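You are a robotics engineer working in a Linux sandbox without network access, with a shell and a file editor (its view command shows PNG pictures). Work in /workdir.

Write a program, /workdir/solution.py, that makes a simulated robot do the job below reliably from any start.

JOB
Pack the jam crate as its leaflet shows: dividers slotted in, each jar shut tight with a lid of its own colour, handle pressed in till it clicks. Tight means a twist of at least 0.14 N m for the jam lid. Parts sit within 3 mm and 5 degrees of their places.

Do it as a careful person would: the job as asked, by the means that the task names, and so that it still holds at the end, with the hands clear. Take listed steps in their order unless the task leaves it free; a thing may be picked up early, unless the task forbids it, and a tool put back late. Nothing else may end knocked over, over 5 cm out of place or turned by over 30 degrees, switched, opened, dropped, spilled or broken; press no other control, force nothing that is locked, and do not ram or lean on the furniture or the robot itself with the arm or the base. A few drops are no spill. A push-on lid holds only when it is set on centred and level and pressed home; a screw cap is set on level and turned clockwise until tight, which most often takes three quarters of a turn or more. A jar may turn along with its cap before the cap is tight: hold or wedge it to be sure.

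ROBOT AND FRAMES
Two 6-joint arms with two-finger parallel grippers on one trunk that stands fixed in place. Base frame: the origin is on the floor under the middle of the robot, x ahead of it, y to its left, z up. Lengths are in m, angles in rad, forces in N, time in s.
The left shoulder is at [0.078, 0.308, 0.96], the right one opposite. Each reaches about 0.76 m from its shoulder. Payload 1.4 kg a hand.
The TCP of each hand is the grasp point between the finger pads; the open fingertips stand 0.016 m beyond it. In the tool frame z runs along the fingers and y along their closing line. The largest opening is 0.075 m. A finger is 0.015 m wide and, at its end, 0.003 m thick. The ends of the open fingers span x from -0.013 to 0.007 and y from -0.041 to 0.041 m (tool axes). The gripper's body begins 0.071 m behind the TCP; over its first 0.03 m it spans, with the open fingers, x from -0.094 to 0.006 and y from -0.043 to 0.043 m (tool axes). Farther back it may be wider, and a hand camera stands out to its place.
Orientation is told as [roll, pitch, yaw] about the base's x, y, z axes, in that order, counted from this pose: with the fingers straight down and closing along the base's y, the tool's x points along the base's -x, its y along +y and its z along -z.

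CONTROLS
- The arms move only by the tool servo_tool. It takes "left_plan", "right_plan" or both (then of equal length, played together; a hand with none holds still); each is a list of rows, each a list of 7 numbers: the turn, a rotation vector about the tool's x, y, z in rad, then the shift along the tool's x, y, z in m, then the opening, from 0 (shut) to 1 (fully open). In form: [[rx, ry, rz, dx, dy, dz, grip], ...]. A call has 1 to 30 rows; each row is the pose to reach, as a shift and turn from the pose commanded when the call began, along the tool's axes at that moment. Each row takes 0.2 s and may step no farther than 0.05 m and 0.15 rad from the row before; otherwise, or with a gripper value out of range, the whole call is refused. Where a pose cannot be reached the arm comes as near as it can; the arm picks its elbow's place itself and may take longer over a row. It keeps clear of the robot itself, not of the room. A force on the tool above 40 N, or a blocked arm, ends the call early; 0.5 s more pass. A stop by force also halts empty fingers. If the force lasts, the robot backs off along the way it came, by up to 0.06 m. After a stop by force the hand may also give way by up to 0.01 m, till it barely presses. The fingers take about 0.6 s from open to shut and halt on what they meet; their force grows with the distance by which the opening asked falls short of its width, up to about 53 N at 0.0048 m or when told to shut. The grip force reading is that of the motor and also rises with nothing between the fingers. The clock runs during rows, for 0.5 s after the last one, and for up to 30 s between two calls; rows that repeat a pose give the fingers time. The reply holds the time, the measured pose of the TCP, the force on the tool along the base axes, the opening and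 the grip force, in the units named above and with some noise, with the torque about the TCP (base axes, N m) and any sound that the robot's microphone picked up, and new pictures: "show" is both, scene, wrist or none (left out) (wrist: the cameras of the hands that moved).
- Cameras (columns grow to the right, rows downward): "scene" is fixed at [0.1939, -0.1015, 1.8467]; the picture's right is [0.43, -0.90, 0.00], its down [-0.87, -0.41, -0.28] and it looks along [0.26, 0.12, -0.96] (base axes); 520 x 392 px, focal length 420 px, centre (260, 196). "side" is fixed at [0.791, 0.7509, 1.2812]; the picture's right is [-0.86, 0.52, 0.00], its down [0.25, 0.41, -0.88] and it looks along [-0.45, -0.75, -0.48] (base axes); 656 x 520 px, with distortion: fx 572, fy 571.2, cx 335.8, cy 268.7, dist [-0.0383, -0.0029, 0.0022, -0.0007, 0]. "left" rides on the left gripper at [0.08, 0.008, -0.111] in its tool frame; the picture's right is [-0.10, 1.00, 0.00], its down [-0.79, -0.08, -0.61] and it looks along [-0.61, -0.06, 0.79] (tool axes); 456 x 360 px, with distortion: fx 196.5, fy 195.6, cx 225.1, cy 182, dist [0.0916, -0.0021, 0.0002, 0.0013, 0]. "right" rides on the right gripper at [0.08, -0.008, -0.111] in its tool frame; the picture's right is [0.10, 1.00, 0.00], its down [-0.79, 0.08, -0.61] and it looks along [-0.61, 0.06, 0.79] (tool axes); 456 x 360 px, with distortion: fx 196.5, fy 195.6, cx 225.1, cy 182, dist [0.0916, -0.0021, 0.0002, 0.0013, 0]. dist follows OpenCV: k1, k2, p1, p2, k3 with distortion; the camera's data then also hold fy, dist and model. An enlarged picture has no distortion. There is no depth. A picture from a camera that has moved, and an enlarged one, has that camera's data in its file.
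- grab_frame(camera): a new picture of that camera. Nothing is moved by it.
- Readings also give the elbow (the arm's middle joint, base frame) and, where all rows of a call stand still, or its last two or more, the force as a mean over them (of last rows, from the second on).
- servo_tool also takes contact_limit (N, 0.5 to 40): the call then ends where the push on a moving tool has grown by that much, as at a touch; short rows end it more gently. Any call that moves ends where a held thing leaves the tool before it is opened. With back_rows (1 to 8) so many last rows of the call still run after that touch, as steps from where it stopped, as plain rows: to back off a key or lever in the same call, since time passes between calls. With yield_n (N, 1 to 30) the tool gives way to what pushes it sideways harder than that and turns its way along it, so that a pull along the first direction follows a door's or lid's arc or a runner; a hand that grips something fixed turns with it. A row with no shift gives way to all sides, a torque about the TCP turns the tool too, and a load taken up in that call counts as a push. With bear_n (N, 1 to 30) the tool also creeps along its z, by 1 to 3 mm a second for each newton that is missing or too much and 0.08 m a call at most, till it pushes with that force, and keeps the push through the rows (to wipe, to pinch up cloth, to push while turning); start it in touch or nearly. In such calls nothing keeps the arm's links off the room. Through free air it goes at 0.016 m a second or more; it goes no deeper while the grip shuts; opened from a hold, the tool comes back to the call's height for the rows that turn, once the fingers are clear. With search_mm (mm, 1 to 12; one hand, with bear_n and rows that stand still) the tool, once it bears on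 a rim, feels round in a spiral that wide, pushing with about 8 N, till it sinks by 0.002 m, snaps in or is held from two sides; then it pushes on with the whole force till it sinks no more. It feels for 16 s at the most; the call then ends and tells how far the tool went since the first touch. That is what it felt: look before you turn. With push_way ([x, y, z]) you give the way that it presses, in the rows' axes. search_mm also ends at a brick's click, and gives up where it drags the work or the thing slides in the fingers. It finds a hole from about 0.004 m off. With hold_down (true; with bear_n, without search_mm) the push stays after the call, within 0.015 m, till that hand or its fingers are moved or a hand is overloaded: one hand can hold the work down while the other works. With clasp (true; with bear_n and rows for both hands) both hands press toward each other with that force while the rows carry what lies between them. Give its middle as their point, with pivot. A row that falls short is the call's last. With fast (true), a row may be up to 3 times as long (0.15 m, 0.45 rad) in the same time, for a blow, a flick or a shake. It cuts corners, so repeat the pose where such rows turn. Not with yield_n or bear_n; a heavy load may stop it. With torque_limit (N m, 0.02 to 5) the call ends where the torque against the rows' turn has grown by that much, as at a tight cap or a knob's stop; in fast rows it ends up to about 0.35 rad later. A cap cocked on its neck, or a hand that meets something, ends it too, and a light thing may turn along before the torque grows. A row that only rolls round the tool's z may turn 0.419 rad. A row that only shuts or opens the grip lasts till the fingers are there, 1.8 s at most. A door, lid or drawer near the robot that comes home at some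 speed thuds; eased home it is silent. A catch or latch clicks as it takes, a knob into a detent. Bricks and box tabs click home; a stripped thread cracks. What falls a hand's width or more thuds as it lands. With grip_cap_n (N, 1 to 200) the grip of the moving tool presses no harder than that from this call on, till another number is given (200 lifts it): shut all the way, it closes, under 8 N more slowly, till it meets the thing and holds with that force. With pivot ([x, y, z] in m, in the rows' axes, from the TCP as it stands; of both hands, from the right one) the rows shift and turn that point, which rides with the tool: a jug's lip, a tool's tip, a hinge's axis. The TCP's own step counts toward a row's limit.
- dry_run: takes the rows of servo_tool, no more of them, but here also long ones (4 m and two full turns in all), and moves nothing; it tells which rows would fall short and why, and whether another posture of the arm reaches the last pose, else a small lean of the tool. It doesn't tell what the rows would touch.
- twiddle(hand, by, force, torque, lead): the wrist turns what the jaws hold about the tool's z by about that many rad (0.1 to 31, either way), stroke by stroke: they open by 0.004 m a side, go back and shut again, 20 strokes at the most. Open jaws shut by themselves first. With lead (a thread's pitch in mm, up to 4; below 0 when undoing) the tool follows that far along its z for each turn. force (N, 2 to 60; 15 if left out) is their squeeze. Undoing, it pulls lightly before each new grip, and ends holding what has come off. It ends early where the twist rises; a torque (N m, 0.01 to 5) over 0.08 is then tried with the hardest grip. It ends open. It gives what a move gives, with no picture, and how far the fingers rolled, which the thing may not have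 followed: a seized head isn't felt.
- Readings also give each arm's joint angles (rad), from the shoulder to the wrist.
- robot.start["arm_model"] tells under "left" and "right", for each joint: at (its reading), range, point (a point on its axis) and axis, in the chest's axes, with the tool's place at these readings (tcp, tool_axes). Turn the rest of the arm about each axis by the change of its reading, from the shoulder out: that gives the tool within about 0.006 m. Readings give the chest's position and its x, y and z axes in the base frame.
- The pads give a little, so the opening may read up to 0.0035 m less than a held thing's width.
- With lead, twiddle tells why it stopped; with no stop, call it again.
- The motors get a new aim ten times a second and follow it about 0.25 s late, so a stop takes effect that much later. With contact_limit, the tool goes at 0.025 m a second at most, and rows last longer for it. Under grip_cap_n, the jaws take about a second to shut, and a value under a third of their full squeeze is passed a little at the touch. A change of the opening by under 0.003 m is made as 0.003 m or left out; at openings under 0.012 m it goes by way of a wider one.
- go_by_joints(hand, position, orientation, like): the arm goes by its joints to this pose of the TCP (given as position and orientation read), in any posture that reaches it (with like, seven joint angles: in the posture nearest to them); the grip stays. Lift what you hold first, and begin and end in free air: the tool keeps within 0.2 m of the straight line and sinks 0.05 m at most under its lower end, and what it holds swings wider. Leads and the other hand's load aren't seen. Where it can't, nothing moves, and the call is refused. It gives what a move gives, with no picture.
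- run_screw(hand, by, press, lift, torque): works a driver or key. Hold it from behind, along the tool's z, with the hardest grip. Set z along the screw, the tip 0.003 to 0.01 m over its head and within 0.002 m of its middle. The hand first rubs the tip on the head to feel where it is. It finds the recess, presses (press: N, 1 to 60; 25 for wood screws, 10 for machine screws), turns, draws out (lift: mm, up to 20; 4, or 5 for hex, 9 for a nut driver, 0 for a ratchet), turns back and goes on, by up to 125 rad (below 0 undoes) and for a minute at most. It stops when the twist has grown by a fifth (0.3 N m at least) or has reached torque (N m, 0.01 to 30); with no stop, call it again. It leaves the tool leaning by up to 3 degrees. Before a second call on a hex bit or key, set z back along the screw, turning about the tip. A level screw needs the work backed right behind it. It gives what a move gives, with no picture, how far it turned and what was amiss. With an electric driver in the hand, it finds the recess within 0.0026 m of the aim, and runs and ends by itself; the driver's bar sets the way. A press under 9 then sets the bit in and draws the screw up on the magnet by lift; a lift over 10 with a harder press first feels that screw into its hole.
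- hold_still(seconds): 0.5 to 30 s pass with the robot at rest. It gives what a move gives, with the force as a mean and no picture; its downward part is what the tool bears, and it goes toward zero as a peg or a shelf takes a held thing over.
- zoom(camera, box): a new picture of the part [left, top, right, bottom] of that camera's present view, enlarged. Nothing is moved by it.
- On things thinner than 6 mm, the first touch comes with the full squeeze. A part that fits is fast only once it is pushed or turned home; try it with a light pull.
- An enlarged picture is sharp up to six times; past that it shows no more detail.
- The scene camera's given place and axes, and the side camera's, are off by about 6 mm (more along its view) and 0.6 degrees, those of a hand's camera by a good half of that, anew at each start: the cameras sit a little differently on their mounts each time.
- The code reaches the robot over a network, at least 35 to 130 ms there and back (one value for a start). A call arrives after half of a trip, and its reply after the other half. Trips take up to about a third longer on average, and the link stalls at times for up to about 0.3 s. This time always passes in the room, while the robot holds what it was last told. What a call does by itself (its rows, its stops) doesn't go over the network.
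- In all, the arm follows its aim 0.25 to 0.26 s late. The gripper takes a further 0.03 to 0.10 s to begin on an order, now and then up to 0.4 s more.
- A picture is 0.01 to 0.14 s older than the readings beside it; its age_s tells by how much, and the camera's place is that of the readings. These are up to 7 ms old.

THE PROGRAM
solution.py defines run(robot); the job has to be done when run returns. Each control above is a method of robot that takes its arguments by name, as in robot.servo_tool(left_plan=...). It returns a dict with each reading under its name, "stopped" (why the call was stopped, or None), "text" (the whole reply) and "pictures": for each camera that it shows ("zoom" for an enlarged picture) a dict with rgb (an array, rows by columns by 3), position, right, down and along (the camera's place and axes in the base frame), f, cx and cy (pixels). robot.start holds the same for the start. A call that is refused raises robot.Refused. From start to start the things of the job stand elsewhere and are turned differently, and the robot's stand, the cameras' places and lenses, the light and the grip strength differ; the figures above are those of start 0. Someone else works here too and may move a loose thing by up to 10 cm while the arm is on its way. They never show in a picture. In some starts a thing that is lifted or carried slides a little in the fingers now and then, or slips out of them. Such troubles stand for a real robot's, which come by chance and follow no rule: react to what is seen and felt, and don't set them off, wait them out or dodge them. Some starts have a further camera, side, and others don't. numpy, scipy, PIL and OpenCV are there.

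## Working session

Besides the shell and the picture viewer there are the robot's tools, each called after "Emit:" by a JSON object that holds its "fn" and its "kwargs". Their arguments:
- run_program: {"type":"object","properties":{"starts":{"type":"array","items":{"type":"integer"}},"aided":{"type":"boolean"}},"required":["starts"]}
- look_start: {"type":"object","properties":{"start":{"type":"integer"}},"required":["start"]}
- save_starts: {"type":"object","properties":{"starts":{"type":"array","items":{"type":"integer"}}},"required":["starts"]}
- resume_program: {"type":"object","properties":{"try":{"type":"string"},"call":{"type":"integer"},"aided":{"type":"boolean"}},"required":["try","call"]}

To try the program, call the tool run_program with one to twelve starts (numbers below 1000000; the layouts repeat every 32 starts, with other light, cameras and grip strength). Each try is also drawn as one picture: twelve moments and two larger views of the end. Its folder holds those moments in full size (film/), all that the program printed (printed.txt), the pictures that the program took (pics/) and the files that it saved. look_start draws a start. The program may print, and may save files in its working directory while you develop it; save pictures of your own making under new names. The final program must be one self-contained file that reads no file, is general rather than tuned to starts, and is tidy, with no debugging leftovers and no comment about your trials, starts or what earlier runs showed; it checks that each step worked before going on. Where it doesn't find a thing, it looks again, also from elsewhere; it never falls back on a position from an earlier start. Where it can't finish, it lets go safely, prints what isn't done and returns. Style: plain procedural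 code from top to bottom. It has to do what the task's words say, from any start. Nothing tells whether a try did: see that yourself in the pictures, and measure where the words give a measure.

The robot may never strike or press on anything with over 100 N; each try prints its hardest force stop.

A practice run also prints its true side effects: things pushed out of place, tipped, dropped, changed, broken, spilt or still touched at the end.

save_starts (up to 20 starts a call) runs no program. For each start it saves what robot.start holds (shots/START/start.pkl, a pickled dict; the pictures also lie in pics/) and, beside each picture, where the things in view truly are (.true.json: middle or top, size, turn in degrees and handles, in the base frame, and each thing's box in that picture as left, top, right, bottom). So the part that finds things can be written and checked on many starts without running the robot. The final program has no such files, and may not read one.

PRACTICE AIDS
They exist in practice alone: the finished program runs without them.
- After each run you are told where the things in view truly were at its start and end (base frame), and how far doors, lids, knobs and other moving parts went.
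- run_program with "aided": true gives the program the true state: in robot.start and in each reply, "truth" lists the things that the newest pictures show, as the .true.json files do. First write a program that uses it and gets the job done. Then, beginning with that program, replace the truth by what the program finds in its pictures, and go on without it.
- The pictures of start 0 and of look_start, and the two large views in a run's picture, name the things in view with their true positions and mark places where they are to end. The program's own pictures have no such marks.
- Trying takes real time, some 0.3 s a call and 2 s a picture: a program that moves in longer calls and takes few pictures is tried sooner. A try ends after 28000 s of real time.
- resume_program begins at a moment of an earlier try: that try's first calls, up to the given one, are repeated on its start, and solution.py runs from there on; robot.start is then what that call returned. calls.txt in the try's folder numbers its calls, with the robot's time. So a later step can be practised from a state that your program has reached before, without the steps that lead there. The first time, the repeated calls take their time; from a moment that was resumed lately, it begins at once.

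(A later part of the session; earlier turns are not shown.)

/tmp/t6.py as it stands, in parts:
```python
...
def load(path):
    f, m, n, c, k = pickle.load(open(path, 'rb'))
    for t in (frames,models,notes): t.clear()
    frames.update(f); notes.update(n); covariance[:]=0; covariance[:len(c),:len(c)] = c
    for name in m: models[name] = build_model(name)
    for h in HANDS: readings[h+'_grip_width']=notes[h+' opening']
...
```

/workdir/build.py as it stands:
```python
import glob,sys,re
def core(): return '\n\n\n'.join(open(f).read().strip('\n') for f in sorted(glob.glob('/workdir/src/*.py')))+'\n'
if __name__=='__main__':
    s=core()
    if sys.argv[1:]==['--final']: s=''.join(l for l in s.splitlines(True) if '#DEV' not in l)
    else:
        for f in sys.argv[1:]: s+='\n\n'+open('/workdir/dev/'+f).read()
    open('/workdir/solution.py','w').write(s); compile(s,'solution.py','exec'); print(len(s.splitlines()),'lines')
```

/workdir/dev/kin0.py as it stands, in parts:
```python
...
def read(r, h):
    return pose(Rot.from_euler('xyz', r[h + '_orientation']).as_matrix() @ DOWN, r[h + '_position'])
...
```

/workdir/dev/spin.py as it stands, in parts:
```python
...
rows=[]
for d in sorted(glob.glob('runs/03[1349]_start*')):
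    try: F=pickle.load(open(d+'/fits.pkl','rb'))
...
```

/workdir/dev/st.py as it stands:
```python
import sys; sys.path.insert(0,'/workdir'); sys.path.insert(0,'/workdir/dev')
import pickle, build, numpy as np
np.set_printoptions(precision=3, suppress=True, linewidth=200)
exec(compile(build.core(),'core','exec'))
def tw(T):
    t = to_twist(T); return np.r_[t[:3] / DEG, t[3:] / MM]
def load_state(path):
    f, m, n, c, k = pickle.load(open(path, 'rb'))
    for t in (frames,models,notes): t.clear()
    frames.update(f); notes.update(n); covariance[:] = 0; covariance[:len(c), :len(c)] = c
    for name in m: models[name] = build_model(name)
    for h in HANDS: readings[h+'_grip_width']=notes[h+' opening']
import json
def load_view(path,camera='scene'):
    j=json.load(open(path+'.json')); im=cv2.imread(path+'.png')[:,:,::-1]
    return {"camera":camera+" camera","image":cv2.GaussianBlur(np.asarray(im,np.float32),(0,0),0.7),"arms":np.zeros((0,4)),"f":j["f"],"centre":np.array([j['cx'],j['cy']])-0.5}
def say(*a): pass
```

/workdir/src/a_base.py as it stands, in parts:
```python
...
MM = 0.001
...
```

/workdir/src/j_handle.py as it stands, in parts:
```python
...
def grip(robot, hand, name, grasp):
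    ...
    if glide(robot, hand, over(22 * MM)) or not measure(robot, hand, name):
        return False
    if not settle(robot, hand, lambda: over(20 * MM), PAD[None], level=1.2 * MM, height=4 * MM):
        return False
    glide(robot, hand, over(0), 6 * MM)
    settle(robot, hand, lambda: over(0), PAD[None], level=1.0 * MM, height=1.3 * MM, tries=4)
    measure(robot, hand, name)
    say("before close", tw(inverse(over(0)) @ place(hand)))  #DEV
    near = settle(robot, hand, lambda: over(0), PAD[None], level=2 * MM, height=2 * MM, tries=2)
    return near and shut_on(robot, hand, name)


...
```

```bash
cd /workdir; sed -i "s/03\[1349\]_start/04[04]_start/" dev/spin.py; python3 dev/spin.py; python3 - <<'E'
import pickle,numpy as np
r=pickle.load(open('/tmp/spin.pkl','rb'))
tip=np.array([x[9] for x in r]); spin=np.array([x[5] for x in r]); p=np.array([x[6] for x in r])
print(np.percentile(tip,[0,2,5,25,50,75,95,100]).round(1))
for lo,hi in ((50,53),(53,54),(54,55),(55,56),(56,60)):
    m=(tip>=lo)&(tip<hi); print(lo,hi,m.sum(),np.abs(spin[m]).mean().round(1),np.abs(spin[m]).max().round(1))
E
```

```text
153
040_start50 393 jar purple 1 yaw 15 first 0 spin -40 pitch 25 q 0.51 off -0.5 tip 54.8 w 33.9
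040_start55 347 jar purple 1 yaw 29 first -1 spin -12 pitch 35 q 0.38 off 0.0 tip 53.2 w 33.5
[50.7 51.9 52.4 53.7 54.5 55.2 56.1 58.6]
50 53 16 0.4 3.1
53 54 34 0.7 11.5
54 55 53 1.1 40.0
55 56 41 0.3 2.9
56 60 9 0.3 0.7
```

```bash
cd /workdir; grep -h -B1 "SLIPPED jar" runs/0{34,39,40,44}_start*/trace.txt | grep fit | cut -c1-140; echo; grep -h -B1 "SLIPPED lid" runs/0{40,44}_start*/trace.txt | grep fit | cut -c1-140; grep -n "^PAD" src/*.py
```

```text
[413 367s] fit right jar orange 2 q 0.64 n 178 moved [-0.   0.3 19.6  0.4  0.2  0.5] other 0.47 
[399 367s] fit right jar orange 1 q 0.77 n 178 moved [ 0.1 -0.4 14.2  0.4  0.3  0.3] other 0.56 
[424 388s] fit right jar purple 2 q 0.73 n 192 moved [-0.3 -0.1  9.3  1.3 -1.6  1. ] other 0.59 
[243 222s] fit left  jar red 1 q 0.75 n 177 moved [-0.2  0.  14.5  1.9  0.5  0. ] other 0.57 
[264 235s] fit left  jar red 2 q 0.75 n 176 moved [  0.5  -0.1 -14.2   5.   -1.6   0.2] other 0.54 
[415 379s] fit right jar purple 2 q 0.68 n 175 moved [ 0.6  1.2  8.9 -2.8  4.   0.8] other 0.59 
[539 558s] fit left  jar red 2 q 0.75 n 173 moved [ 3.7 -0.5  4.7  0.4  2.4 -0.4] other 0.62 
[305 281s] fit right jar red 1 q 0.61 n 176 moved [-0.4 -0.6  3.7  0.7 -0.7 -5.6] other 0.11 
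[399 370s] fit left  jar purple 1 q 0.52 n 163 moved [-0.2  0.3 40.2 -0.3 -0.5 -0.1] other 0.36 
[522 476s] fit right jar purple 2 q 0.53 n 191 moved [ 0.1 -0.3 13.4 -5.2  1.3 -0.2] other 0.43 
[353 368s] fit left  jar purple 1 q 0.45 n 179 moved [-0.4 -0.2 10.8  0.8 -0.3 -0. ] other 0.30 
[459 436s] fit left  jar purple 1 q 0.46 n 173 moved [-0.3  0.1 -1.6 -0.  -0.3 -6. ] other 0.13 
[534 470s] fit right jar purple 2 q 0.68 n 193 moved [ 0.3 -0.4 14.9 -0.2  2.1  0.7] other 0.58 
[505 488s] fit right jar orange 1 q 0.62 n 175 moved [ 0.2 -0.8 -2.7  1.1  0.4 -4.5] other 0.12 
[451 424s] fit left  jar purple 1 q 0.72 n 184 moved [ 0.2 -0.1  7.5  0.6 -0.5  1.1] other 0.61 

[552 539s] fit right lid orange 2 q 0.75 n 68 moved [ 0.1  2.2  0.1 -0.8 -0.1  0.6] other 0.62 
[850 788s] fit right lid orange 2 q 0.69 n 70 moved [-0.3  1.7 -0.  -0.  -0.1  1.5] other 0.59 
[899 840s] fit left  lid orange 1 q 0.70 n 69 moved [-0.2  2.2  0.2 -0.7  0.   0.5] other 0.58 
[100 122s] fit right lid red 2 q 0.48 n 69 moved [-0.4  1.6  0.   0.2  0.1  1.1] other 0.40 
[797 826s] fit left  lid red 1 q 0.59 n 68 moved [-0.6  1.9  0.1 -0.4 -0.1  0.3] other 0.50 
[1028 1058s] fit right lid red 2 q 0.72 n 68 moved [-1.8  0.6 -0.1 -0.2 -0.8  0.8] other 0.63 
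[1081 1040s] fit right lid red 1 q 0.76 n 59 moved [ 0.6  0.1  0.  -0.1  0.1  0. ] other 0.63 
[544 544s] fit right lid red 1 q 0.68 n 72 moved [-0.   2.  -0.  -0.7 -0.2  0.8] other 0.59 
[751 707s] fit right lid purple 1 q 0.56 n 70 moved [ 0.5  2.4 -0.2 -1.6  0.1  1.5] other 0.48 
[990 933s] fit left  lid purple 2 q 0.61 n 68 moved [ 0.1  1.9  0.1 -0.9  0.   1.6] other 0.51 
[929 907s] fit left  lid purple 2 q 0.57 n 71 moved [ 0.2 -0.8 -0.  -0.1  0.   4.6] other 0.46 
[1023 946s] fit left  lid orange 2 q 0.68 n 69 moved [-1.3  3.7 -0.1 -1.1 -0.3 -1.2] other 0.59 
[696 696s] fit left  lid orange 1 q 0.52 n 68 moved [-0.4 -3.   0.  -0.1 -0.1 -0.2] other 0.43 
[762 710s] fit right lid orange 2 q 0.58 n 71 moved [ 0.3  2.6 -0.1 -0.9  0.   0.9] other 0.49 
src/e_arm.py:10:PAD = np.array([-1, 0, 9]) * MM  # midway between the finger pads
```

```bash
cd /workdir; grep -v -E "fit scene|checkpoint|bare|tint|labels|pattern|\] turn|\] lower" runs/044_start26/trace.txt | awk -F'[][ ]' '$2>=300 && $2<=600' | cut -c1-170 | head -120
```

```text
[301 276s] fit right crate q 0.78 n 276 moved [-0.1  0.1  0.  -0.2 -0.1 -0.2]  
[302 276s] fit right jar orange 1 q 0.66 n 167 moved [-0.1 -0.1  0.3  0.1 -0.1  0.1] other 0.66 
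[303 277s] settled [-0.1  0.   0.1 -0.5  0.1 37.9]
[310 283s] fit right crate q 0.73 n 300 moved [-0.1 -0.1 -0.1  0.3  0.1 -0.1] other 0.73 
[310 283s] down [ 0.1  0.1  0.1  0.3  0.1 -0.1] [-0.4, 1.7, 5.2]
[315 287s] fit right crate q 0.77 n 339 moved [ 0.1  0.1  0.1 -0.2  0.5  0.5] other 0.77 
[316 287s] fit right jar orange 1 q 0.71 n 152 moved [ 0.1 -0.1  0.3  0.7 -0.   0.3] other 0.71 
[316 287s] LEFT AT jar orange 1 [ 0.  -0.   0.3  0.4 -0.   0. ]
[316 287s] PLAN jar red 1 -> crate right cost 0.0 pitch 10 [-57.   28.7]
[320 292s] fit right jar red 1 q 0.72 n 198 moved [ 0.1 -0.1  0.5  0.9 -0.2  0.1] other 0.72 
[322 294s] fit right jar red 1 q 0.68 n 194 moved [ 0.   0.  -0.1  0.2 -0.2 -0.5]  
[325 296s] fit right jar red 1 q 0.62 n 191 moved [ 0.1  0.  -0.  -0.3  0.1 -0.1]  
[325 296s] before close [-0.1  0.2  0.1 -0.2  1.2 -0.2]
[326 298s] width 0.0337
[329 300s] fit right jar red 1 q 0.72 n 162 moved [-0.1  0.2 -0.3 -0.2 -0.2  0.2] other 0.72 
[329 300s] deliver jar red 1 crate 0.0
[330 300s]    call servo_tool {} F [0.0, 0.9, 0.9] M [0.0, -0.01, 0.0] w 0.0 stopped in row 10 (right hand): the held thing left the tool; the commanded []
[330 304s] SETBACK 29
[330 304s] DROPPED jar red 1
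[357 309s] PLAN tipped red 1 -> None left cost 5.0 pitch 10 [303.  62.]
[361 326s] fit left  tipped red 1 q 0.70 n 110 moved [-0.3 -0.2  0.  -0.2  2.5  1.7] other 0.70 
[363 328s] fit left  tipped red 1 q 0.60 n 111 moved [-0.2 -0.2 -0.   0.5  0.3 -0.1]  
[366 330s] fit left  tipped red 1 q 0.58 n 111 moved [ 0.2 -0.1  0.3  0.2 -0.2 -0.5]  
[366 330s] before close [-0.1 -0.1  0.3 -0.4 -0.7 -0.3]
[367 332s] width 0.0497
[370 334s] fit left  tipped red 1 q 0.63 n 106 moved [-0.2 -0.6  0.2  0.6 -0.1  0.8] other 0.64 
[370 334s] deliver tipped red 1 None 5.0
[372 339s] fit left  tipped red 1 q 0.70 n 106 moved [-0.1 -0.2  0.   0.3 -0.   0.2] other 0.71 
[384 349s] fit left  tipped red 1 q 0.73 n 110 moved [-0.4 -0.7  0.2  0.4  3.1  0.1] other 0.73 
[384 349s] PLAN tipped red 1 -> None left cost 0.2 pitch -40 [327.9  65. ]
[389 358s] fit left  tipped red 1 q 0.61 n 103 moved [-0.3  0.4  0.3 -0.6  4.2 -1.6] other 0.61 
[391 360s] fit left  tipped red 1 q 0.56 n 103 moved [ 0.3 -0.1 -0.1  0.   0.4  0.4]  
[395 364s] fit left  tipped red 1 q 0.60 n 102 moved [ 0.1 -0.1  0.   0.3  0.1  0.9]  
[395 364s] before close [-0.1  0.2 -0.  -1.1 -1.6  1. ]
[396 365s] width 0.0497
[399 367s] fit left  tipped red 1 q 0.63 n 98 moved [ 0.1 -0.   0.2 -0.7  0.1  0. ] other 0.63 
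[399 367s] deliver tipped red 1 None 0.0
[401 374s] fit left  tipped red 1 q 0.36 n 98 moved [ 0.3 -0.1 -0.2 -0.   0.2 -0.3] other 0.36 REJECTED
[402 374s] fit left  tipped red 1 q 0.36 n 98 moved [ 0.3 -0.1 -0.2 -0.   0.2 -0.3] other 0.36 REJECTED
[412 382s] fit left  tipped red 1 q 0.17 n 99 moved [ 0.1 -0.5 -0.6 -5.8  6.9  0.8] other 0.23 REJECTED
[412 382s] SETBACK 25
[425 390s] LOST tipped red 1
[427 390s] PLAN jar red 1 -> crate right cost 0.0 pitch 10 [-57.   28.7]
[431 400s] fit right jar red 1 q 0.77 n 187 moved [ 0.   0.   0.1 -0.5 -0.4  0.5] other 0.77 
[433 402s] fit right jar red 1 q 0.77 n 186 moved [-0.1  0.   0.1  0.  -0.7 -0.3]  
[439 406s] fit right jar red 1 q 0.73 n 184 moved [-0.1 -0.1 -0.2 -0.6  0.1  0.4]  
[439 406s] before close [-0.1 -0.1 -0.1  0.2  0.9 -0.3]
[440 408s] width 0.0337
[443 410s] fit right jar red 1 q 0.75 n 168 moved [-0.1 -0.  -0.3  0.  -0.1 -0.2] other 0.75 
[443 410s] deliver jar red 1 crate 0.0
[445 416s] fit right jar red 1 q 0.76 n 168 moved [ 0.1 -0.1 -0.1  0.1  0.1 -0. ] other 0.76 
[446 416s] fit right crate q 0.76 n 237 moved [-0.3  0.1  0.   0.1  0.7  0.2] other 0.76 
[448 417s] fit right crate q 0.74 n 239 moved [-0.3  0.2  0.1 -0.2 -0.  -0.2]  
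[449 417s] fit right jar red 1 q 0.76 n 168 moved [ 0.  -0.  -0.1  0.  -0.   0. ] other 0.76 
[453 420s] fit right crate q 0.77 n 231 moved [-0.1  0.2  0.   0.1 -0.7 -0. ]  
[454 420s] fit right jar red 1 q 0.75 n 168 moved [ 0.  -0.  -0.1  0.1  0.   0. ] other 0.75 
[455 422s] settled [-0.2 -0.1 -0.3 -0.1  0.2 37.8]
[463 428s] fit right crate q 0.80 n 218 moved [ 0.1  0.2  0.1 -0.4  0.3 -1.1] other 0.80 
[463 428s] down [ 0.1  0.   0.   1.3 -1.   0.3] [-3.1, -1.0, 4.0]
[468 432s] fit right crate q 0.77 n 251 moved [-0.1  0.2  0.1 -0.2  0.   0.8] other 0.78 
[469 432s] fit right jar red 1 q 0.75 n 145 moved [ 0.4 -0.2  0.4  0.9 -0.6  0.4] other 0.75 
[469 432s] LEFT AT jar red 1 [ 0.1 -0.   0.4  0.5 -0.6  0. ]
[469 432s] PLAN jar red 2 -> crate left cost 0.0 pitch 10 [-57.  -28.7]
[474 444s] fit left  jar red 2 q 0.74 n 190 moved [-0.4  0.1  0.3  2.  -0.4 -0.2] other 0.74 
[476 446s] fit left  jar red 2 q 0.70 n 188 moved [-0.1 -0.   0.3  0.4  0.2 -0.2]  
[482 451s] fit left  jar red 2 q 0.70 n 184 moved [ 0.1 -0.   0.3  1.3  0.3  0.2]  
[482 451s] before close [-0.1  0.2  0.1  0.3  0.   2.1]
[484 454s] width 0.0337
[487 456s] fit left  jar red 2 q 0.73 n 168 moved [ 0.2  0.2  0.1 -0.2  0.2  0.6] other 0.73 
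[487 456s] deliver jar red 2 crate 0.0
[489 462s] fit left  jar red 2 q 0.75 n 168 moved [-0.1  0.  -0.1  0.1 -0.3  0.2] other 0.75 
[490 462s] fit left  crate q 0.80 n 374 moved [ 0.3  0.3 -0.1 -1.1  0.7  1. ] other 0.81 
[492 464s] fit left  crate q 0.81 n 368 moved [ 0.1  0.1  0.  -0.2  0.2  0.2]  
[493 464s] fit left  jar red 2 q 0.73 n 168 moved [ 0.  -0.  -0.   0.1 -0.   0.1] other 0.73 
[497 467s] fit left  crate q 0.79 n 366 moved [ 0.   0.1  0.1 -0.4  0.3 -0.1]  
[498 467s] fit left  jar red 2 q 0.72 n 168 moved [-0. -0.  0.  0. -0.  0.] other 0.72 
[502 470s] settled [-0.   0.  -0.1  0.2  0.2 39.2]
[510 477s] fit left  crate q 0.80 n 335 moved [ 0.  -0.  -0.   0.1 -0.5 -0.7] other 0.80 
[510 477s] down [ 0.2 -0.2 -0.   0.5 -0.4 -0. ] [8.1, -6.2, 5.2]
[515 481s] fit left  crate q 0.76 n 391 moved [ 0.1  0.1 -0.  -0.2  0.4  0.6] other 0.76 
[516 481s] fit left  jar red 2 q 0.70 n 152 moved [-0.2 -0.3 -0.4  0.6 -0.5 -0. ] other 0.71 
[516 481s] LEFT AT jar red 2 [-0.  -0.1 -0.4  0.4 -0.3 -0. ]
[516 481s] PLAN jar purple 1 -> crate right cost 0.7 pitch 20 [57.  28.7]
[521 493s] fit right jar purple 1 q 0.67 n 186 moved [ 0.1 -0.1 -0.2  0.8  1.4  0.7] other 0.67 
[523 495s] fit right jar purple 1 q 0.58 n 184 moved [-0.  -0.1 -0.1  0.3  0.1  0. ]  
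[529 500s] fit right jar purple 1 q 0.58 n 179 moved [ 0.  -0.1 -0.   0.6 -0.6  0.4]  
[529 500s] before close [0.1 0.4 0.2 1.9 0.1 1.3]
[530 501s] width 0.0337
[533 503s] fit right jar purple 1 q 0.67 n 168 moved [-0.3 -0.   3.  -0.  -0.4  0.4] other 0.68 
[533 503s] deliver jar purple 1 crate 0.0
[535 508s] fit right jar purple 1 q 0.52 n 170 moved [-0.1 -0.2  0.4 -0.1 -0.1  0.3] other 0.52 
[536 508s] fit right crate q 0.73 n 184 moved [-0.3  0.3 -0.  -1.   2.5  0.3] other 0.73 
[538 510s] fit right crate q 0.73 n 167 moved [-0.4  0.  -0.1 -0.4 -0.5 -0.5]  
[539 510s] fit right jar purple 1 q 0.52 n 170 moved [-0.1 -0.   0.2 -0.2 -0.2  0.2] other 0.52 
[543 513s] fit right crate q 0.71 n 174 moved [-0.3 -0.1  0.   0.3 -0.1  0.3]  
[544 513s] fit right jar purple 1 q 0.52 n 168 moved [-0.1 -0.1  0.2 -0.  -0.1  0.1] other 0.52 
[550 518s] settled [ 0.1  0.2 -0.2 -0.   0.3 39.3]
[558 525s] fit right crate q 0.75 n 164 moved [-0.1  0.  -0.1  0.3  0.4 -1. ] other 0.75 
[558 525s] down [-0.1  0.   0.1 -0.7  0.4  0.3] [-0.7, 0.8, 6.8]
[563 529s] fit right crate q 0.72 n 181 moved [-0.1  0.  -0.1 -0.1  0.   0.7] other 0.72 
[564 529s] fit right jar purple 1 q 0.59 n 143 moved [ 0.4 -0.2  0.6 -0.8  0.3  1.4] other 0.59 
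[564 529s] LEFT AT jar purple 1 [ 0.1 -0.1  0.4 -0.3  0.2  0.1]
[564 529s] PLAN jar purple 2 -> crate left cost 1.6 pitch 25 [ 57.  -28.7]
[569 539s] fit left  jar purple 2 q 0.68 n 192 moved [-0.4 -0.3 -0.2  1.5 -0.1 -0.2] other 0.68 
[571 541s] fit left  jar purple 2 q 0.60 n 191 moved [ 0.   0.  -0.2  0.   0.2  0.1]  
[577 545s] fit left  jar purple 2 q 0.57 n 191 moved [-0.   0.1 -0.3  0.3 -0.2  0.5]  
[577 545s] before close [-0.3  0.1 -0.1  0.5 -0.2  0.2]
[578 547s] width 0.0337
[581 549s] fit left  jar purple 2 q 0.56 n 172 moved [ 0.4  0.  -0.6  0.4  0.4  0.2] other 0.55 
[581 549s] deliver jar purple 2 crate 0.0
[582 549s]    call servo_tool {} F [0.2, 0.0, 0.0] M [0.0, -0.02, -0.01] w 0.0 stopped in row 4 (left hand): the held thing left the tool; the commanded p []
[582 552s] SETBACK 29
[582 552s] DROPPED jar purple 2
[593 556s] PLAN jar purple 2 -> crate left cost 1.6 pitch 25 [ 57.  -28.7]
[597 564s] fit left  jar purple 2 q 0.68 n 192 moved [-0.1 -0.1 -0.3  0.4 -0.  -0.2] other 0.67 
[599 566s] fit left  jar purple 2 q 0.60 n 191 moved [ 0.1  0.1 -0.3 -0.3  0.4 -0.1]  
```

```bash
cd /workdir; python3 - <<'E'
p='src/j_handle.py'; s=open(p).read()
a='level=2 * MM, height=2 * MM, tries=2)'
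b='level=2 * MM, height=1.3 * MM, tries=3)'
assert s.count(a)==1
open(p,'w').write(s.replace(a,b))
E
python3 build.py trace.py; df -h /workdir | tail -1; du -sh runs
```

```text
2033 lines
/dev/vda        252G   26G   56G  32% /
20G	runs
```

Emit:
{"fn": "run_program", "kwargs": {"starts": [2016,2017,2018,2019,2020,2021,2022,2023,2024,2025,2026,2027]}}

```text
start 2016: the program ran to its end; ended at 1296 s after 1316 calls; force stops 0; side effects: none; picture: runs/045_start2016/film.png
truly, at the start (base frame, m): jam crate middle [0.604, -0.107, 0.76], turned -84.0 degrees; short divider middle [0.571, -0.301, 0.763], turned 3.0 degrees; short divider middle [0.573, -0.34, 0.763], turned 3.0 degrees; long divider middle [0.575, -0.38, 0.763], turned 3.0 degrees; strawberry jam jar middle [0.427, 0.083, 0.773], turned -98.0 degrees; strawberry jam jar middle [0.647, 0.148, 0.773], turned 8.0 degrees; apricot jam jar middle [0.536, 0.089, 0.773], turned -10.0 degrees; apricot jam jar middle [0.405, 0.178, 0.773], turned 179.0 degrees; damson jam jar middle [0.616, 0.064, 0.773], turned -76.0 degrees; damson jam jar middle [0.402, -0.008, 0.773], turned 26.0 degrees; jam lid middle [0.478, -0.064, 0.747], turned -73.0 degrees; jam lid middle [0.393, -0.408, 0.747], turned -166.0 degrees; jam lid middle [0.346, 0.069, 0.747], turned -41.0 degrees; jam lid middle [0.487, -0.221, 0.747], turned 148.0 degrees; jam lid middle [0.392, -0.221, 0.747], turned -11.0 degrees; jam lid middle [0.485, -0.148, 0.747], turned -23.0 degrees
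truly, at the end (base frame, m): jam crate middle [0.511, -0.157, 0.76], turned -85.0 degrees; short divider middle [0.508, -0.128, 0.762], turned 5.0 degrees; short divider middle [0.513, -0.185, 0.762], turned 5.0 degrees; long divider middle [0.51, -0.157, 0.762], turned 95.0 degrees; strawberry jam jar middle [0.534, -0.098, 0.778], turned -86.0 degrees; strawberry jam jar middle [0.479, -0.103, 0.778], turned -86.0 degrees; apricot jam jar middle [0.483, -0.16, 0.778], turned -86.0 degrees; apricot jam jar middle [0.54, -0.153, 0.778], turned 94.0 degrees; damson jam jar middle [0.488, -0.215, 0.778], turned 95.0 degrees; damson jam jar middle [0.544, -0.21, 0.778], turned -85.0 degrees; jam lid middle [0.534, -0.098, 0.808], turned 66.0 degrees; jam lid middle [0.479, -0.103, 0.808], turned 25.0 degrees; jam lid middle [0.54, -0.153, 0.808], turned 113.0 degrees; jam lid middle [0.483, -0.16, 0.808], turned -5.0 degrees; jam lid middle [0.544, -0.21, 0.808], turned 128.0 degrees; jam lid middle [0.488, -0.215, 0.808], turned 102.0 degrees
The crate is packed.

start 2017: the program ran to its end; ended at 1136 s after 1253 calls; force stops 0; side effects: none; picture: runs/045_start2017/film.png
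truly, at the start (base frame, m): jam crate middle [0.515, -0.08, 0.76], turned -90.0 degrees; short divider middle [0.531, -0.238, 0.763], turned 2.0 degrees; short divider middle [0.533, -0.278, 0.763], turned 2.0 degrees; long divider middle [0.534, -0.318, 0.763], turned 2.0 degrees; strawberry jam jar middle [0.394, 0.095, 0.773], turned -115.0 degrees; strawberry jam jar middle [0.566, 0.087, 0.773], turned 149.0 degrees; apricot jam jar middle [0.477, 0.072, 0.773], turned -93.0 degrees; apricot jam jar middle [0.313, 0.102, 0.773], turned -167.0 degrees; damson jam jar middle [0.368, 0.21, 0.773], turned -16.0 degrees; damson jam jar middle [0.55, 0.193, 0.773], turned -13.0 degrees; jam lid middle [0.392, -0.096, 0.747], turned -126.0 degrees; jam lid middle [0.33, -0.349, 0.747], turned 0.0 degrees; jam lid middle [0.342, -0.001, 0.747], turned 46.0 degrees; jam lid middle [0.408, -0.172, 0.747], turned 89.0 degrees; jam lid middle [0.354, -0.276, 0.747], turned -22.0 degrees; jam lid middle [0.616, -0.174, 0.747], turned -165.0 degrees
truly, at the end (base frame, m): jam crate middle [0.498, -0.092, 0.76], turned -95.0 degrees; short divider middle [0.5, -0.064, 0.762], turned -5.0 degrees; short divider middle [0.495, -0.121, 0.762], turned -5.0 degrees; long divider middle [0.498, -0.092, 0.762], turned 85.0 degrees; strawberry jam jar middle [0.532, -0.038, 0.778], turned -96.0 degrees; strawberry jam jar middle [0.475, -0.033, 0.778], turned 85.0 degrees; apricot jam jar middle [0.471, -0.089, 0.778], turned -95.0 degrees; apricot jam jar middle [0.527, -0.094, 0.778], turned 85.0 degrees; damson jam jar middle [0.522, -0.15, 0.778], turned -95.0 degrees; damson jam jar middle [0.464, -0.146, 0.778], turned -96.0 degrees; jam lid middle [0.532, -0.038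, 0.808], turned 18.0 degrees; jam lid middle [0.475, -0.033, 0.808], turned 152.0 degrees; jam lid middle [0.527, -0.094, 0.808], turned -169.0 degrees; jam lid middle [0.471, -0.089, 0.808], turned -134.0 degrees; jam lid middle [0.464, -0.146, 0.808], turned 115.0 degrees; jam lid middle [0.522, -0.15, 0.808], turned -27.0 degrees
The crate is packed.

start 2018: the program ran to its end; ended at 1251 s after 1238 calls; force stops 0; side effects: none; picture: runs/045_start2018/film.png
truly, at the start (base frame, m): jam crate middle [0.509, 0.021, 0.76], turned -87.0 degrees; short divider middle [0.521, -0.123, 0.763], turned -3.0 degrees; short divider middle [0.519, -0.163, 0.763], turned -3.0 degrees; long divider middle [0.517, -0.203, 0.763], turned -3.0 degrees; strawberry jam jar middle [0.387, 0.211, 0.773], turned -49.0 degrees; strawberry jam jar middle [0.6, 0.301, 0.773], turned 31.0 degrees; apricot jam jar middle [0.471, 0.198, 0.773], turned -74.0 degrees; apricot jam jar middle [0.363, 0.313, 0.773], turned 176.0 degrees; damson jam jar middle [0.604, 0.176, 0.773], turned 74.0 degrees; damson jam jar middle [0.492, 0.301, 0.773], turned -69.0 degrees; jam lid middle [0.617, 0.023, 0.747], turned 17.0 degrees; jam lid middle [0.333, 0.025, 0.747], turned 94.0 degrees; jam lid middle [0.396, 0.023, 0.747], turned -89.0 degrees; jam lid middle [0.648, -0.05, 0.747], turned -55.0 degrees; jam lid middle [0.365, -0.105, 0.747], turned -65.0 degrees; jam lid middle [0.376, 0.13, 0.747], turned -170.0 degrees
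truly, at the end (base frame, m): jam crate middle [0.461, 0.017, 0.76], turned -88.0 degrees; short divider middle [0.46, 0.045, 0.762], turned 2.0 degrees; short divider middle [0.461, -0.011, 0.762], turned 2.0 degrees; long divider middle [0.461, 0.017, 0.762], turned 92.0 degrees; strawberry jam jar middle [0.488, 0.076, 0.778], turned 92.0 degrees; strawberry jam jar middle [0.432, 0.073, 0.778], turned -88.0 degrees; apricot jam jar middle [0.49, 0.018, 0.778], turned -88.0 degrees; apricot jam jar middle [0.433, 0.016, 0.778], turned -89.0 degrees; damson jam jar middle [0.434, -0.039, 0.778], turned 92.0 degrees; damson jam jar middle [0.491, -0.038, 0.778], turned -89.0 degrees; jam lid middle [0.432, 0.073, 0.808], turned 139.0 degrees; jam lid middle [0.488, 0.076, 0.808], turned -166.0 degrees; jam lid middle [0.49, 0.018, 0.808], turned 2.0 degrees; jam lid middle [0.433, 0.016, 0.808], turned 142.0 degrees; jam lid middle [0.434, -0.039, 0.808], turned 46.0 degrees; jam lid middle [0.491, -0.038, 0.808], turned -103.0 degrees
The crate is packed.

start 2019: the program ran to its end; ended at 1354 s after 1392 calls; force stops 0; side effects: none; picture: runs/045_start2019/film.png
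truly, at the start (base frame, m): jam crate middle [0.605, 0.025, 0.76], turned 79.0 degrees; short divider middle [0.561, -0.138, 0.763], turned 10.0 degrees; short divider middle [0.568, -0.177, 0.763], turned 10.0 degrees; long divider middle [0.574, -0.217, 0.763], turned 10.0 degrees; strawberry jam jar middle [0.367, 0.112, 0.773], turned -35.0 degrees; strawberry jam jar middle [0.589, 0.321, 0.773], turned 74.0 degrees; apricot jam jar middle [0.563, 0.179, 0.773], turned -94.0 degrees; apricot jam jar middle [0.407, 0.316, 0.773], turned 138.0 degrees; damson jam jar middle [0.636, 0.223, 0.773], turned 2.0 degrees; damson jam jar middle [0.491, 0.261, 0.773], turned 24.0 degrees; jam lid middle [0.45, -0.02, 0.747], turned -106.0 degrees; jam lid middle [0.403, -0.254, 0.747], turned 9.0 degrees; jam lid middle [0.454, 0.101, 0.747], turned -123.0 degrees; jam lid middle [0.4, -0.107, 0.747], turned 160.0 degrees; jam lid middle [0.395, -0.18, 0.747], turned -32.0 degrees; jam lid middle [0.383, -0.03, 0.747], turned 111.0 degrees
truly, at the end (base frame, m): jam crate middle [0.461, -0.005, 0.76], turned 77.0 degrees; short divider middle [0.467, 0.022, 0.762], turned -13.0 degrees; short divider middle [0.455, -0.033, 0.762], turned -13.0 degrees; long divider middle [0.461, -0.005, 0.762], turned 77.0 degrees; strawberry jam jar middle [0.503, 0.044, 0.778], turned -103.0 degrees; strawberry jam jar middle [0.446, 0.056, 0.778], turned 75.0 degrees; apricot jam jar middle [0.435, 0.001, 0.778], turned -103.0 degrees; apricot jam jar middle [0.489, -0.011, 0.778], turned 77.0 degrees; damson jam jar middle [0.422, -0.053, 0.778], turned -103.0 degrees; damson jam jar middle [0.477, -0.066, 0.778], turned 77.0 degrees; jam lid middle [0.503, 0.044, 0.808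], turned 70.0 degrees; jam lid middle [0.446, 0.056, 0.808], turned -172.0 degrees; jam lid middle [0.489, -0.011, 0.808], turned 22.0 degrees; jam lid middle [0.435, 0.001, 0.808], turned -61.0 degrees; jam lid middle [0.477, -0.066, 0.808], turned 113.0 degrees; jam lid middle [0.422, -0.053, 0.808], turned -57.0 degrees
The crate is packed.

start 2020: the program ran to its end; ended at 1180 s after 1178 calls; force stops 0; side effects: none; picture: runs/045_start2020/film.png
truly, at the start (base frame, m): jam crate middle [0.461, -0.09, 0.76], turned -89.0 degrees; short divider middle [0.454, -0.245, 0.763], turned 5.0 degrees; short divider middle [0.458, -0.285, 0.763], turned 5.0 degrees; long divider middle [0.461, -0.325, 0.763], turned 5.0 degrees; strawberry jam jar middle [0.347, 0.103, 0.773], turned -99.0 degrees; strawberry jam jar middle [0.512, 0.195, 0.773], turned 84.0 degrees; apricot jam jar middle [0.348, 0.024, 0.773], turned 19.0 degrees; apricot jam jar middle [0.312, 0.21, 0.773], turned -170.0 degrees; damson jam jar middle [0.491, 0.115, 0.773], turned -86.0 degrees; damson jam jar middle [0.423, 0.197, 0.773], turned -3.0 degrees; jam lid middle [0.273, 0.067, 0.747], turned 46.0 degrees; jam lid middle [0.285, -0.356, 0.747], turned -107.0 degrees; jam lid middle [0.577, -0.17, 0.747], turned 99.0 degrees; jam lid middle [0.573, -0.061, 0.747], turned 150.0 degrees; jam lid middle [0.334, -0.149, 0.747], turned 115.0 degrees; jam lid middle [0.312, -0.083, 0.747], turned -179.0 degrees
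truly, at the end (base frame, m): jam crate middle [0.465, -0.085, 0.76], turned -91.0 degrees; short divider middle [0.465, -0.057, 0.762], turned -1.0 degrees; short divider middle [0.464, -0.114, 0.762], turned -1.0 degrees; long divider middle [0.465, -0.085, 0.762], turned 89.0 degrees; strawberry jam jar middle [0.494, -0.029, 0.778], turned -91.0 degrees; strawberry jam jar middle [0.438, -0.029, 0.778], turned 89.0 degrees; apricot jam jar middle [0.492, -0.085, 0.778], turned 89.0 degrees; apricot jam jar middle [0.438, -0.084, 0.778], turned 88.0 degrees; damson jam jar middle [0.492, -0.141, 0.778], turned -91.0 degrees; damson jam jar middle [0.436, -0.142, 0.778], turned -91.0 degrees; jam lid middle [0.438, -0.029, 0.808], turned 150.0 degrees; jam lid middle [0.494, -0.029, 0.808], turned 156.0 degrees; jam lid middle [0.438, -0.084, 0.808], turned -113.0 degrees; jam lid middle [0.492, -0.085, 0.808], turned -22.0 degrees; jam lid middle [0.492, -0.141, 0.808], turned -132.0 degrees; jam lid middle [0.436, -0.142, 0.808], turned -37.0 degrees
The crate is packed.

start 2021: the program ran to its end; ended at 1146 s after 1199 calls; force stops 0; side effects: none; picture: runs/045_start2021/film.png
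truly, at the start (base frame, m): jam crate middle [0.505, -0.038, 0.76], turned -93.0 degrees; short divider middle [0.522, -0.185, 0.763], turned -2.0 degrees; short divider middle [0.52, -0.225, 0.763], turned -2.0 degrees; long divider middle [0.519, -0.265, 0.763], turned -2.0 degrees; strawberry jam jar middle [0.458, 0.121, 0.773], turned -118.0 degrees; strawberry jam jar middle [0.517, 0.21, 0.773], turned 74.0 degrees; apricot jam jar middle [0.373, 0.141, 0.773], turned 84.0 degrees; apricot jam jar middle [0.415, 0.246, 0.773], turned -152.0 degrees; damson jam jar middle [0.611, 0.121, 0.773], turned 176.0 degrees; damson jam jar middle [0.602, 0.216, 0.773], turned 0.0 degrees; jam lid middle [0.366, -0.057, 0.747], turned 96.0 degrees; jam lid middle [0.329, -0.323, 0.747], turned -121.0 degrees; jam lid middle [0.614, -0.109, 0.747], turned 77.0 degrees; jam lid middle [0.345, -0.14, 0.747], turned -43.0 degrees; jam lid middle [0.366, -0.228, 0.747], turned -38.0 degrees; jam lid middle [0.361, 0.018, 0.747], turned -71.0 degrees
truly, at the end (base frame, m): jam crate middle [0.464, -0.039, 0.76], turned -95.0 degrees; short divider middle [0.466, -0.01, 0.762], turned -5.0 degrees; short divider middle [0.461, -0.067, 0.762], turned -5.0 degrees; long divider middle [0.463, -0.039, 0.762], turned 85.0 degrees; strawberry jam jar middle [0.498, 0.015, 0.778], turned -95.0 degrees; strawberry jam jar middle [0.441, 0.021, 0.778], turned -96.0 degrees; apricot jam jar middle [0.493, -0.04, 0.778], turned 84.0 degrees; apricot jam jar middle [0.435, -0.037, 0.778], turned 84.0 degrees; damson jam jar middle [0.431, -0.093, 0.778], turned 85.0 degrees; damson jam jar middle [0.488, -0.097, 0.778], turned -95.0 degrees; jam lid middle [0.498, 0.015,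 0.808], turned -156.0 degrees; jam lid middle [0.441, 0.021, 0.808], turned 53.0 degrees; jam lid middle [0.493, -0.04, 0.808], turned -154.0 degrees; jam lid middle [0.435, -0.037, 0.808], turned 108.0 degrees; jam lid middle [0.488, -0.097, 0.808], turned 107.0 degrees; jam lid middle [0.431, -0.093, 0.808], turned -97.0 degrees
The crate is packed.

start 2022: the program ran to its end; ended at 1124 s after 1153 calls; force stops 0; side effects: none; picture: runs/045_start2022/film.png
truly, at the start (base frame, m): jam crate middle [0.469, -0.043, 0.76], turned -90.0 degrees; short divider middle [0.473, -0.198, 0.763], turned 0.0 degrees; short divider middle [0.473, -0.238, 0.763], turned 0.0 degrees; long divider middle [0.474, -0.278, 0.763], turned 0.0 degrees; strawberry jam jar middle [0.344, 0.111, 0.773], turned 77.0 degrees; strawberry jam jar middle [0.444, 0.247, 0.773], turned -82.0 degrees; apricot jam jar middle [0.347, -0.041, 0.773], turned 152.0 degrees; apricot jam jar middle [0.342, 0.274, 0.773], turned -74.0 degrees; damson jam jar middle [0.451, 0.115, 0.773], turned 84.0 degrees; damson jam jar middle [0.583, -0.09, 0.773], turned -176.0 degrees; jam lid middle [0.529, 0.147, 0.747], turned 176.0 degrees; jam lid middle [0.325, -0.163, 0.747], turned 169.0 degrees; jam lid middle [0.263, 0.088, 0.747], turned -114.0 degrees; jam lid middle [0.26, -0.008, 0.747], turned 4.0 degrees; jam lid middle [0.291, -0.233, 0.747], turned -36.0 degrees; jam lid middle [0.348, 0.2, 0.747], turned -174.0 degrees
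truly, at the end (base frame, m): jam crate middle [0.471, -0.042, 0.76], turned -93.0 degrees; short divider middle [0.472, -0.014, 0.762], turned -4.0 degrees; short divider middle [0.469, -0.07, 0.762], turned -3.0 degrees; long divider middle [0.471, -0.042, 0.762], turned 87.0 degrees; strawberry jam jar middle [0.504, 0.012, 0.778], turned 87.0 degrees; strawberry jam jar middle [0.447, 0.015, 0.778], turned -93.0 degrees; apricot jam jar middle [0.5, -0.043, 0.778], turned -94.0 degrees; apricot jam jar middle [0.443, -0.041, 0.778], turned -93.0 degrees; damson jam jar middle [0.44, -0.096, 0.778], turned 87.0 degrees; damson jam jar middle [0.495, -0.099, 0.778], turned -94.0 degrees; jam lid middle [0.447, 0.015, 0.808], turned -99.0 degrees; jam lid middle [0.504, 0.012, 0.808], turned 15.0 degrees; jam lid middle [0.443, -0.041, 0.808], turned -21.0 degrees; jam lid middle [0.5, -0.043, 0.808], turned 81.0 degrees; jam lid middle [0.44, -0.096, 0.808], turned 178.0 degrees; jam lid middle [0.495, -0.099, 0.808], turned -104.0 degrees
The crate is packed.

start 2023: the program ran to its end; ended at 1111 s after 1203 calls; force stops 0; side effects: none; picture: runs/045_start2023/film.png
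truly, at the start (base frame, m): jam crate middle [0.479, -0.01, 0.76], turned 8.0 degrees; short divider middle [0.482, -0.136, 0.763], turned 3.0 degrees; short divider middle [0.484, -0.176, 0.763], turned 3.0 degrees; long divider middle [0.486, -0.216, 0.763], turned 3.0 degrees; strawberry jam jar middle [0.294, 0.281, 0.773], turned -33.0 degrees; strawberry jam jar middle [0.544, 0.304, 0.773], turned -96.0 degrees; apricot jam jar middle [0.405, 0.207, 0.773], turned 66.0 degrees; apricot jam jar middle [0.36, 0.118, 0.773], turned 96.0 degrees; damson jam jar middle [0.556, 0.159, 0.773], turned -81.0 degrees; damson jam jar middle [0.438, 0.301, 0.773], turned -15.0 degrees; jam lid middle [0.55, 0.225, 0.747], turned -180.0 degrees; jam lid middle [0.298, -0.252, 0.747], turned -88.0 degrees; jam lid middle [0.476, 0.111, 0.747], turned 150.0 degrees; jam lid middle [0.297, -0.078, 0.747], turned -23.0 degrees; jam lid middle [0.305, -0.158, 0.747], turned -22.0 degrees; jam lid middle [0.297, 0.031, 0.747], turned -172.0 degrees
truly, at the end (base frame, m): jam crate middle [0.441, -0.008, 0.76], turned 7.0 degrees; short divider middle [0.413, -0.011, 0.762], turned 97.0 degrees; short divider middle [0.469, -0.004, 0.762], turned 97.0 degrees; long divider middle [0.441, -0.008, 0.762], turned 7.0 degrees; strawberry jam jar middle [0.381, 0.012, 0.778], turned -173.0 degrees; strawberry jam jar middle [0.389, -0.043, 0.778], turned -173.0 degrees; apricot jam jar middle [0.445, -0.036, 0.778], turned 6.0 degrees; apricot jam jar middle [0.438, 0.02, 0.778], turned -173.0 degrees; damson jam jar middle [0.501, -0.028, 0.778], turned -173.0 degrees; damson jam jar middle [0.495, 0.026, 0.778], turned 7.0 degrees; jam lid middle [0.389, -0.043, 0.808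], turned -97.0 degrees; jam lid middle [0.381, 0.012, 0.808], turned 31.0 degrees; jam lid middle [0.445, -0.036, 0.808], turned -129.0 degrees; jam lid middle [0.438, 0.02, 0.808], turned 116.0 degrees; jam lid middle [0.495, 0.026, 0.808], turned 165.0 degrees; jam lid middle [0.501, -0.028, 0.808], turned -91.0 degrees
The crate is packed.

start 2024: the program ran to its end; ended at 1222 s after 1215 calls; force stops 0; side effects: none; picture: runs/045_start2024/film.png
truly, at the start (base frame, m): jam crate middle [0.545, -0.096, 0.76], turned -91.0 degrees; short divider middle [0.538, -0.246, 0.763], turned -2.0 degrees; short divider middle [0.537, -0.286, 0.763], turned -2.0 degrees; long divider middle [0.536, -0.326, 0.763], turned -2.0 degrees; strawberry jam jar middle [0.41, 0.088, 0.773], turned -56.0 degrees; strawberry jam jar middle [0.564, 0.228, 0.773], turned -102.0 degrees; apricot jam jar middle [0.662, -0.155, 0.773], turned -5.0 degrees; apricot jam jar middle [0.482, 0.191, 0.773], turned 92.0 degrees; damson jam jar middle [0.568, 0.082, 0.773], turned 146.0 degrees; damson jam jar middle [0.35, 0.199, 0.773], turned 171.0 degrees; jam lid middle [0.383, -0.076, 0.747], turned -92.0 degrees; jam lid middle [0.365, -0.349, 0.747], turned 60.0 degrees; jam lid middle [0.42, -0.14, 0.747], turned 1.0 degrees; jam lid middle [0.341, -0.181, 0.747], turned -47.0 degrees; jam lid middle [0.387, -0.279, 0.747], turned 165.0 degrees; jam lid middle [0.374, 0.01, 0.747], turned -91.0 degrees
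truly, at the end (base frame, m): jam crate middle [0.489, -0.101, 0.76], turned -94.0 degrees; short divider middle [0.491, -0.074, 0.762], turned -4.0 degrees; short divider middle [0.487, -0.13, 0.762], turned -4.0 degrees; long divider middle [0.489, -0.101, 0.762], turned 86.0 degrees; strawberry jam jar middle [0.522, -0.046, 0.778], turned -95.0 degrees; strawberry jam jar middle [0.466, -0.042, 0.778], turned -94.0 degrees; apricot jam jar middle [0.462, -0.099, 0.778], turned 86.0 degrees; apricot jam jar middle [0.518, -0.103, 0.778], turned 86.0 degrees; damson jam jar middle [0.457, -0.156, 0.778], turned 86.0 degrees; damson jam jar middle [0.514, -0.159, 0.778], turned 86.0 degrees; jam lid middle [0.522, -0.046, 0.808], turned 83.0 degrees; jam lid middle [0.466, -0.042, 0.808], turned -162.0 degrees; jam lid middle [0.462, -0.099, 0.808], turned 131.0 degrees; jam lid middle [0.518, -0.103, 0.808], turned 143.0 degrees; jam lid middle [0.457, -0.156, 0.808], turned -65.0 degrees; jam lid middle [0.514, -0.159, 0.808], turned 47.0 degrees
The crate is packed.

start 2025: the program ran to its end; ended at 1210 s after 1212 calls; force stops 0; side effects: none; picture: runs/045_start2025/film.png
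truly, at the start (base frame, m): jam crate middle [0.515, -0.08, 0.76], turned -90.0 degrees; short divider middle [0.53, -0.228, 0.763], turned 1.0 degrees; short divider middle [0.531, -0.268, 0.763], turned 1.0 degrees; long divider middle [0.532, -0.308, 0.763], turned 1.0 degrees; strawberry jam jar middle [0.319, 0.202, 0.773], turned 112.0 degrees; strawberry jam jar middle [0.505, 0.209, 0.773], turned -57.0 degrees; apricot jam jar middle [0.481, 0.104, 0.773], turned 24.0 degrees; apricot jam jar middle [0.415, 0.22, 0.773], turned -137.0 degrees; damson jam jar middle [0.562, 0.072, 0.773], turned 23.0 degrees; damson jam jar middle [0.348, 0.107, 0.773], turned 167.0 degrees; jam lid middle [0.409, -0.104, 0.747], turned -79.0 degrees; jam lid middle [0.366, -0.387, 0.747], turned -149.0 degrees; jam lid middle [0.334, 0.013, 0.747], turned -39.0 degrees; jam lid middle [0.356, -0.22, 0.747], turned -31.0 degrees; jam lid middle [0.338, -0.291, 0.747], turned -140.0 degrees; jam lid middle [0.337, -0.105, 0.747], turned -120.0 degrees
truly, at the end (base frame, m): jam crate middle [0.462, -0.085, 0.76], turned -93.0 degrees; short divider middle [0.464, -0.056, 0.762], turned -3.0 degrees; short divider middle [0.46, -0.113, 0.762], turned -3.0 degrees; long divider middle [0.462, -0.085, 0.762], turned 87.0 degrees; strawberry jam jar middle [0.437, -0.027, 0.778], turned 87.0 degrees; strawberry jam jar middle [0.493, -0.03, 0.778], turned -94.0 degrees; apricot jam jar middle [0.491, -0.086, 0.778], turned -94.0 degrees; apricot jam jar middle [0.434, -0.084, 0.778], turned -93.0 degrees; damson jam jar middle [0.431, -0.14, 0.778], turned 86.0 degrees; damson jam jar middle [0.486, -0.143, 0.778], turned -93.0 degrees; jam lid middle [0.493, -0.03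, 0.808], turned -9.0 degrees; jam lid middle [0.437, -0.027, 0.808], turned -71.0 degrees; jam lid middle [0.434, -0.084, 0.808], turned 106.0 degrees; jam lid middle [0.491, -0.086, 0.808], turned 144.0 degrees; jam lid middle [0.431, -0.14, 0.808], turned -10.0 degrees; jam lid middle [0.486, -0.143, 0.808], turned -36.0 degrees
The crate is packed.

start 2026: the program ran to its end; ended at 1148 s after 1242 calls; force stops 0; side effects: none; picture: runs/045_start2026/film.png
truly, at the start (base frame, m): jam crate middle [0.502, -0.085, 0.76], turned -94.0 degrees; short divider middle [0.474, -0.24, 0.763], turned 5.0 degrees; short divider middle [0.477, -0.28, 0.763], turned 5.0 degrees; long divider middle [0.481, -0.32, 0.763], turned 5.0 degrees; strawberry jam jar middle [0.343, 0.065, 0.773], turned 92.0 degrees; strawberry jam jar middle [0.505, 0.231, 0.773], turned 85.0 degrees; apricot jam jar middle [0.427, 0.077, 0.773], turned 94.0 degrees; apricot jam jar middle [0.277, 0.205, 0.773], turned 147.0 degrees; damson jam jar middle [0.545, 0.14, 0.773], turned 6.0 degrees; damson jam jar middle [0.423, 0.155, 0.773], turned -77.0 degrees; jam lid middle [0.288, -0.094, 0.747], turned -10.0 degrees; jam lid middle [0.289, -0.356, 0.747], turned 117.0 degrees; jam lid middle [0.266, 0.015, 0.747], turned -130.0 degrees; jam lid middle [0.379, -0.155, 0.747], turned -20.0 degrees; jam lid middle [0.294, -0.281, 0.747], turned 23.0 degrees; jam lid middle [0.362, -0.039, 0.747], turned -90.0 degrees
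truly, at the end (base frame, m): jam crate middle [0.479, -0.098, 0.76], turned -99.0 degrees; short divider middle [0.484, -0.07, 0.762], turned -9.0 degrees; short divider middle [0.475, -0.126, 0.762], turned -8.0 degrees; long divider middle [0.479, -0.098, 0.762], turned 81.0 degrees; strawberry jam jar middle [0.516, -0.046, 0.778], turned 81.0 degrees; strawberry jam jar middle [0.459, -0.036, 0.778], turned 81.0 degrees; apricot jam jar middle [0.508, -0.102, 0.778], turned 81.0 degrees; apricot jam jar middle [0.452, -0.092, 0.778], turned 80.0 degrees; damson jam jar middle [0.443, -0.149, 0.778], turned -99.0 degrees; damson jam jar middle [0.499, -0.158, 0.778], turned -98.0 degrees; jam lid middle [0.459, -0.036, 0.808], turned 117.0 degrees; jam lid middle [0.516, -0.046, 0.808], turned 175.0 degrees; jam lid middle [0.508, -0.102, 0.808], turned -48.0 degrees; jam lid middle [0.452, -0.092, 0.808], turned 150.0 degrees; jam lid middle [0.499, -0.158, 0.808], turned 158.0 degrees; jam lid middle [0.443, -0.149, 0.808], turned 44.0 degrees
The crate is packed.

start 2027: the program ran to its end; ended at 1253 s after 1240 calls; force stops 0; side effects: none; picture: runs/045_start2027/film.png
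truly, at the start (base frame, m): jam crate middle [0.528, 0.012, 0.76], turned -90.0 degrees; short divider middle [0.537, -0.146, 0.763], turned -2.0 degrees; short divider middle [0.535, -0.186, 0.763], turned -2.0 degrees; long divider middle [0.533, -0.226, 0.763], turned -2.0 degrees; strawberry jam jar middle [0.424, 0.183, 0.773], turned 100.0 degrees; strawberry jam jar middle [0.597, 0.32, 0.773], turned 90.0 degrees; apricot jam jar middle [0.465, 0.275, 0.773], turned 177.0 degrees; apricot jam jar middle [0.351, 0.302, 0.773], turned 17.0 degrees; damson jam jar middle [0.503, 0.18, 0.773], turned -120.0 degrees; damson jam jar middle [0.391, 0.028, 0.773], turned -8.0 degrees; jam lid middle [0.329, 0.003, 0.747], turned -90.0 degrees; jam lid middle [0.339, -0.244, 0.747], turned -64.0 degrees; jam lid middle [0.314, 0.199, 0.747], turned 54.0 degrees; jam lid middle [0.341, -0.069, 0.747], turned -33.0 degrees; jam lid middle [0.353, -0.145, 0.747], turned -15.0 degrees; jam lid middle [0.416, 0.104, 0.747], turned 114.0 degrees
truly, at the end (base frame, m): jam crate middle [0.436, -0.006, 0.76], turned -94.0 degrees; short divider middle [0.438, 0.023, 0.762], turned -4.0 degrees; short divider middle [0.434, -0.034, 0.762], turned -4.0 degrees; long divider middle [0.436, -0.006, 0.762], turned 86.0 degrees; strawberry jam jar middle [0.467, 0.049, 0.778], turned -94.0 degrees; strawberry jam jar middle [0.412, 0.053, 0.778], turned 86.0 degrees; apricot jam jar middle [0.465, -0.006, 0.778], turned 86.0 degrees; apricot jam jar middle [0.408, -0.004, 0.778], turned -94.0 degrees; damson jam jar middle [0.405, -0.06, 0.778], turned 86.0 degrees; damson jam jar middle [0.46, -0.064, 0.778], turned 85.0 degrees; jam lid middle [0.467, 0.049, 0.808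], turned 150.0 degrees; jam lid middle [0.412, 0.053, 0.808], turned 120.0 degrees; jam lid middle [0.408, -0.004, 0.808], turned 81.0 degrees; jam lid middle [0.465, -0.006, 0.808], turned 151.0 degrees; jam lid middle [0.405, -0.06, 0.808], turned 126.0 degrees; jam lid middle [0.46, -0.064, 0.808], turned -129.0 degrees
The crate is packed.
```

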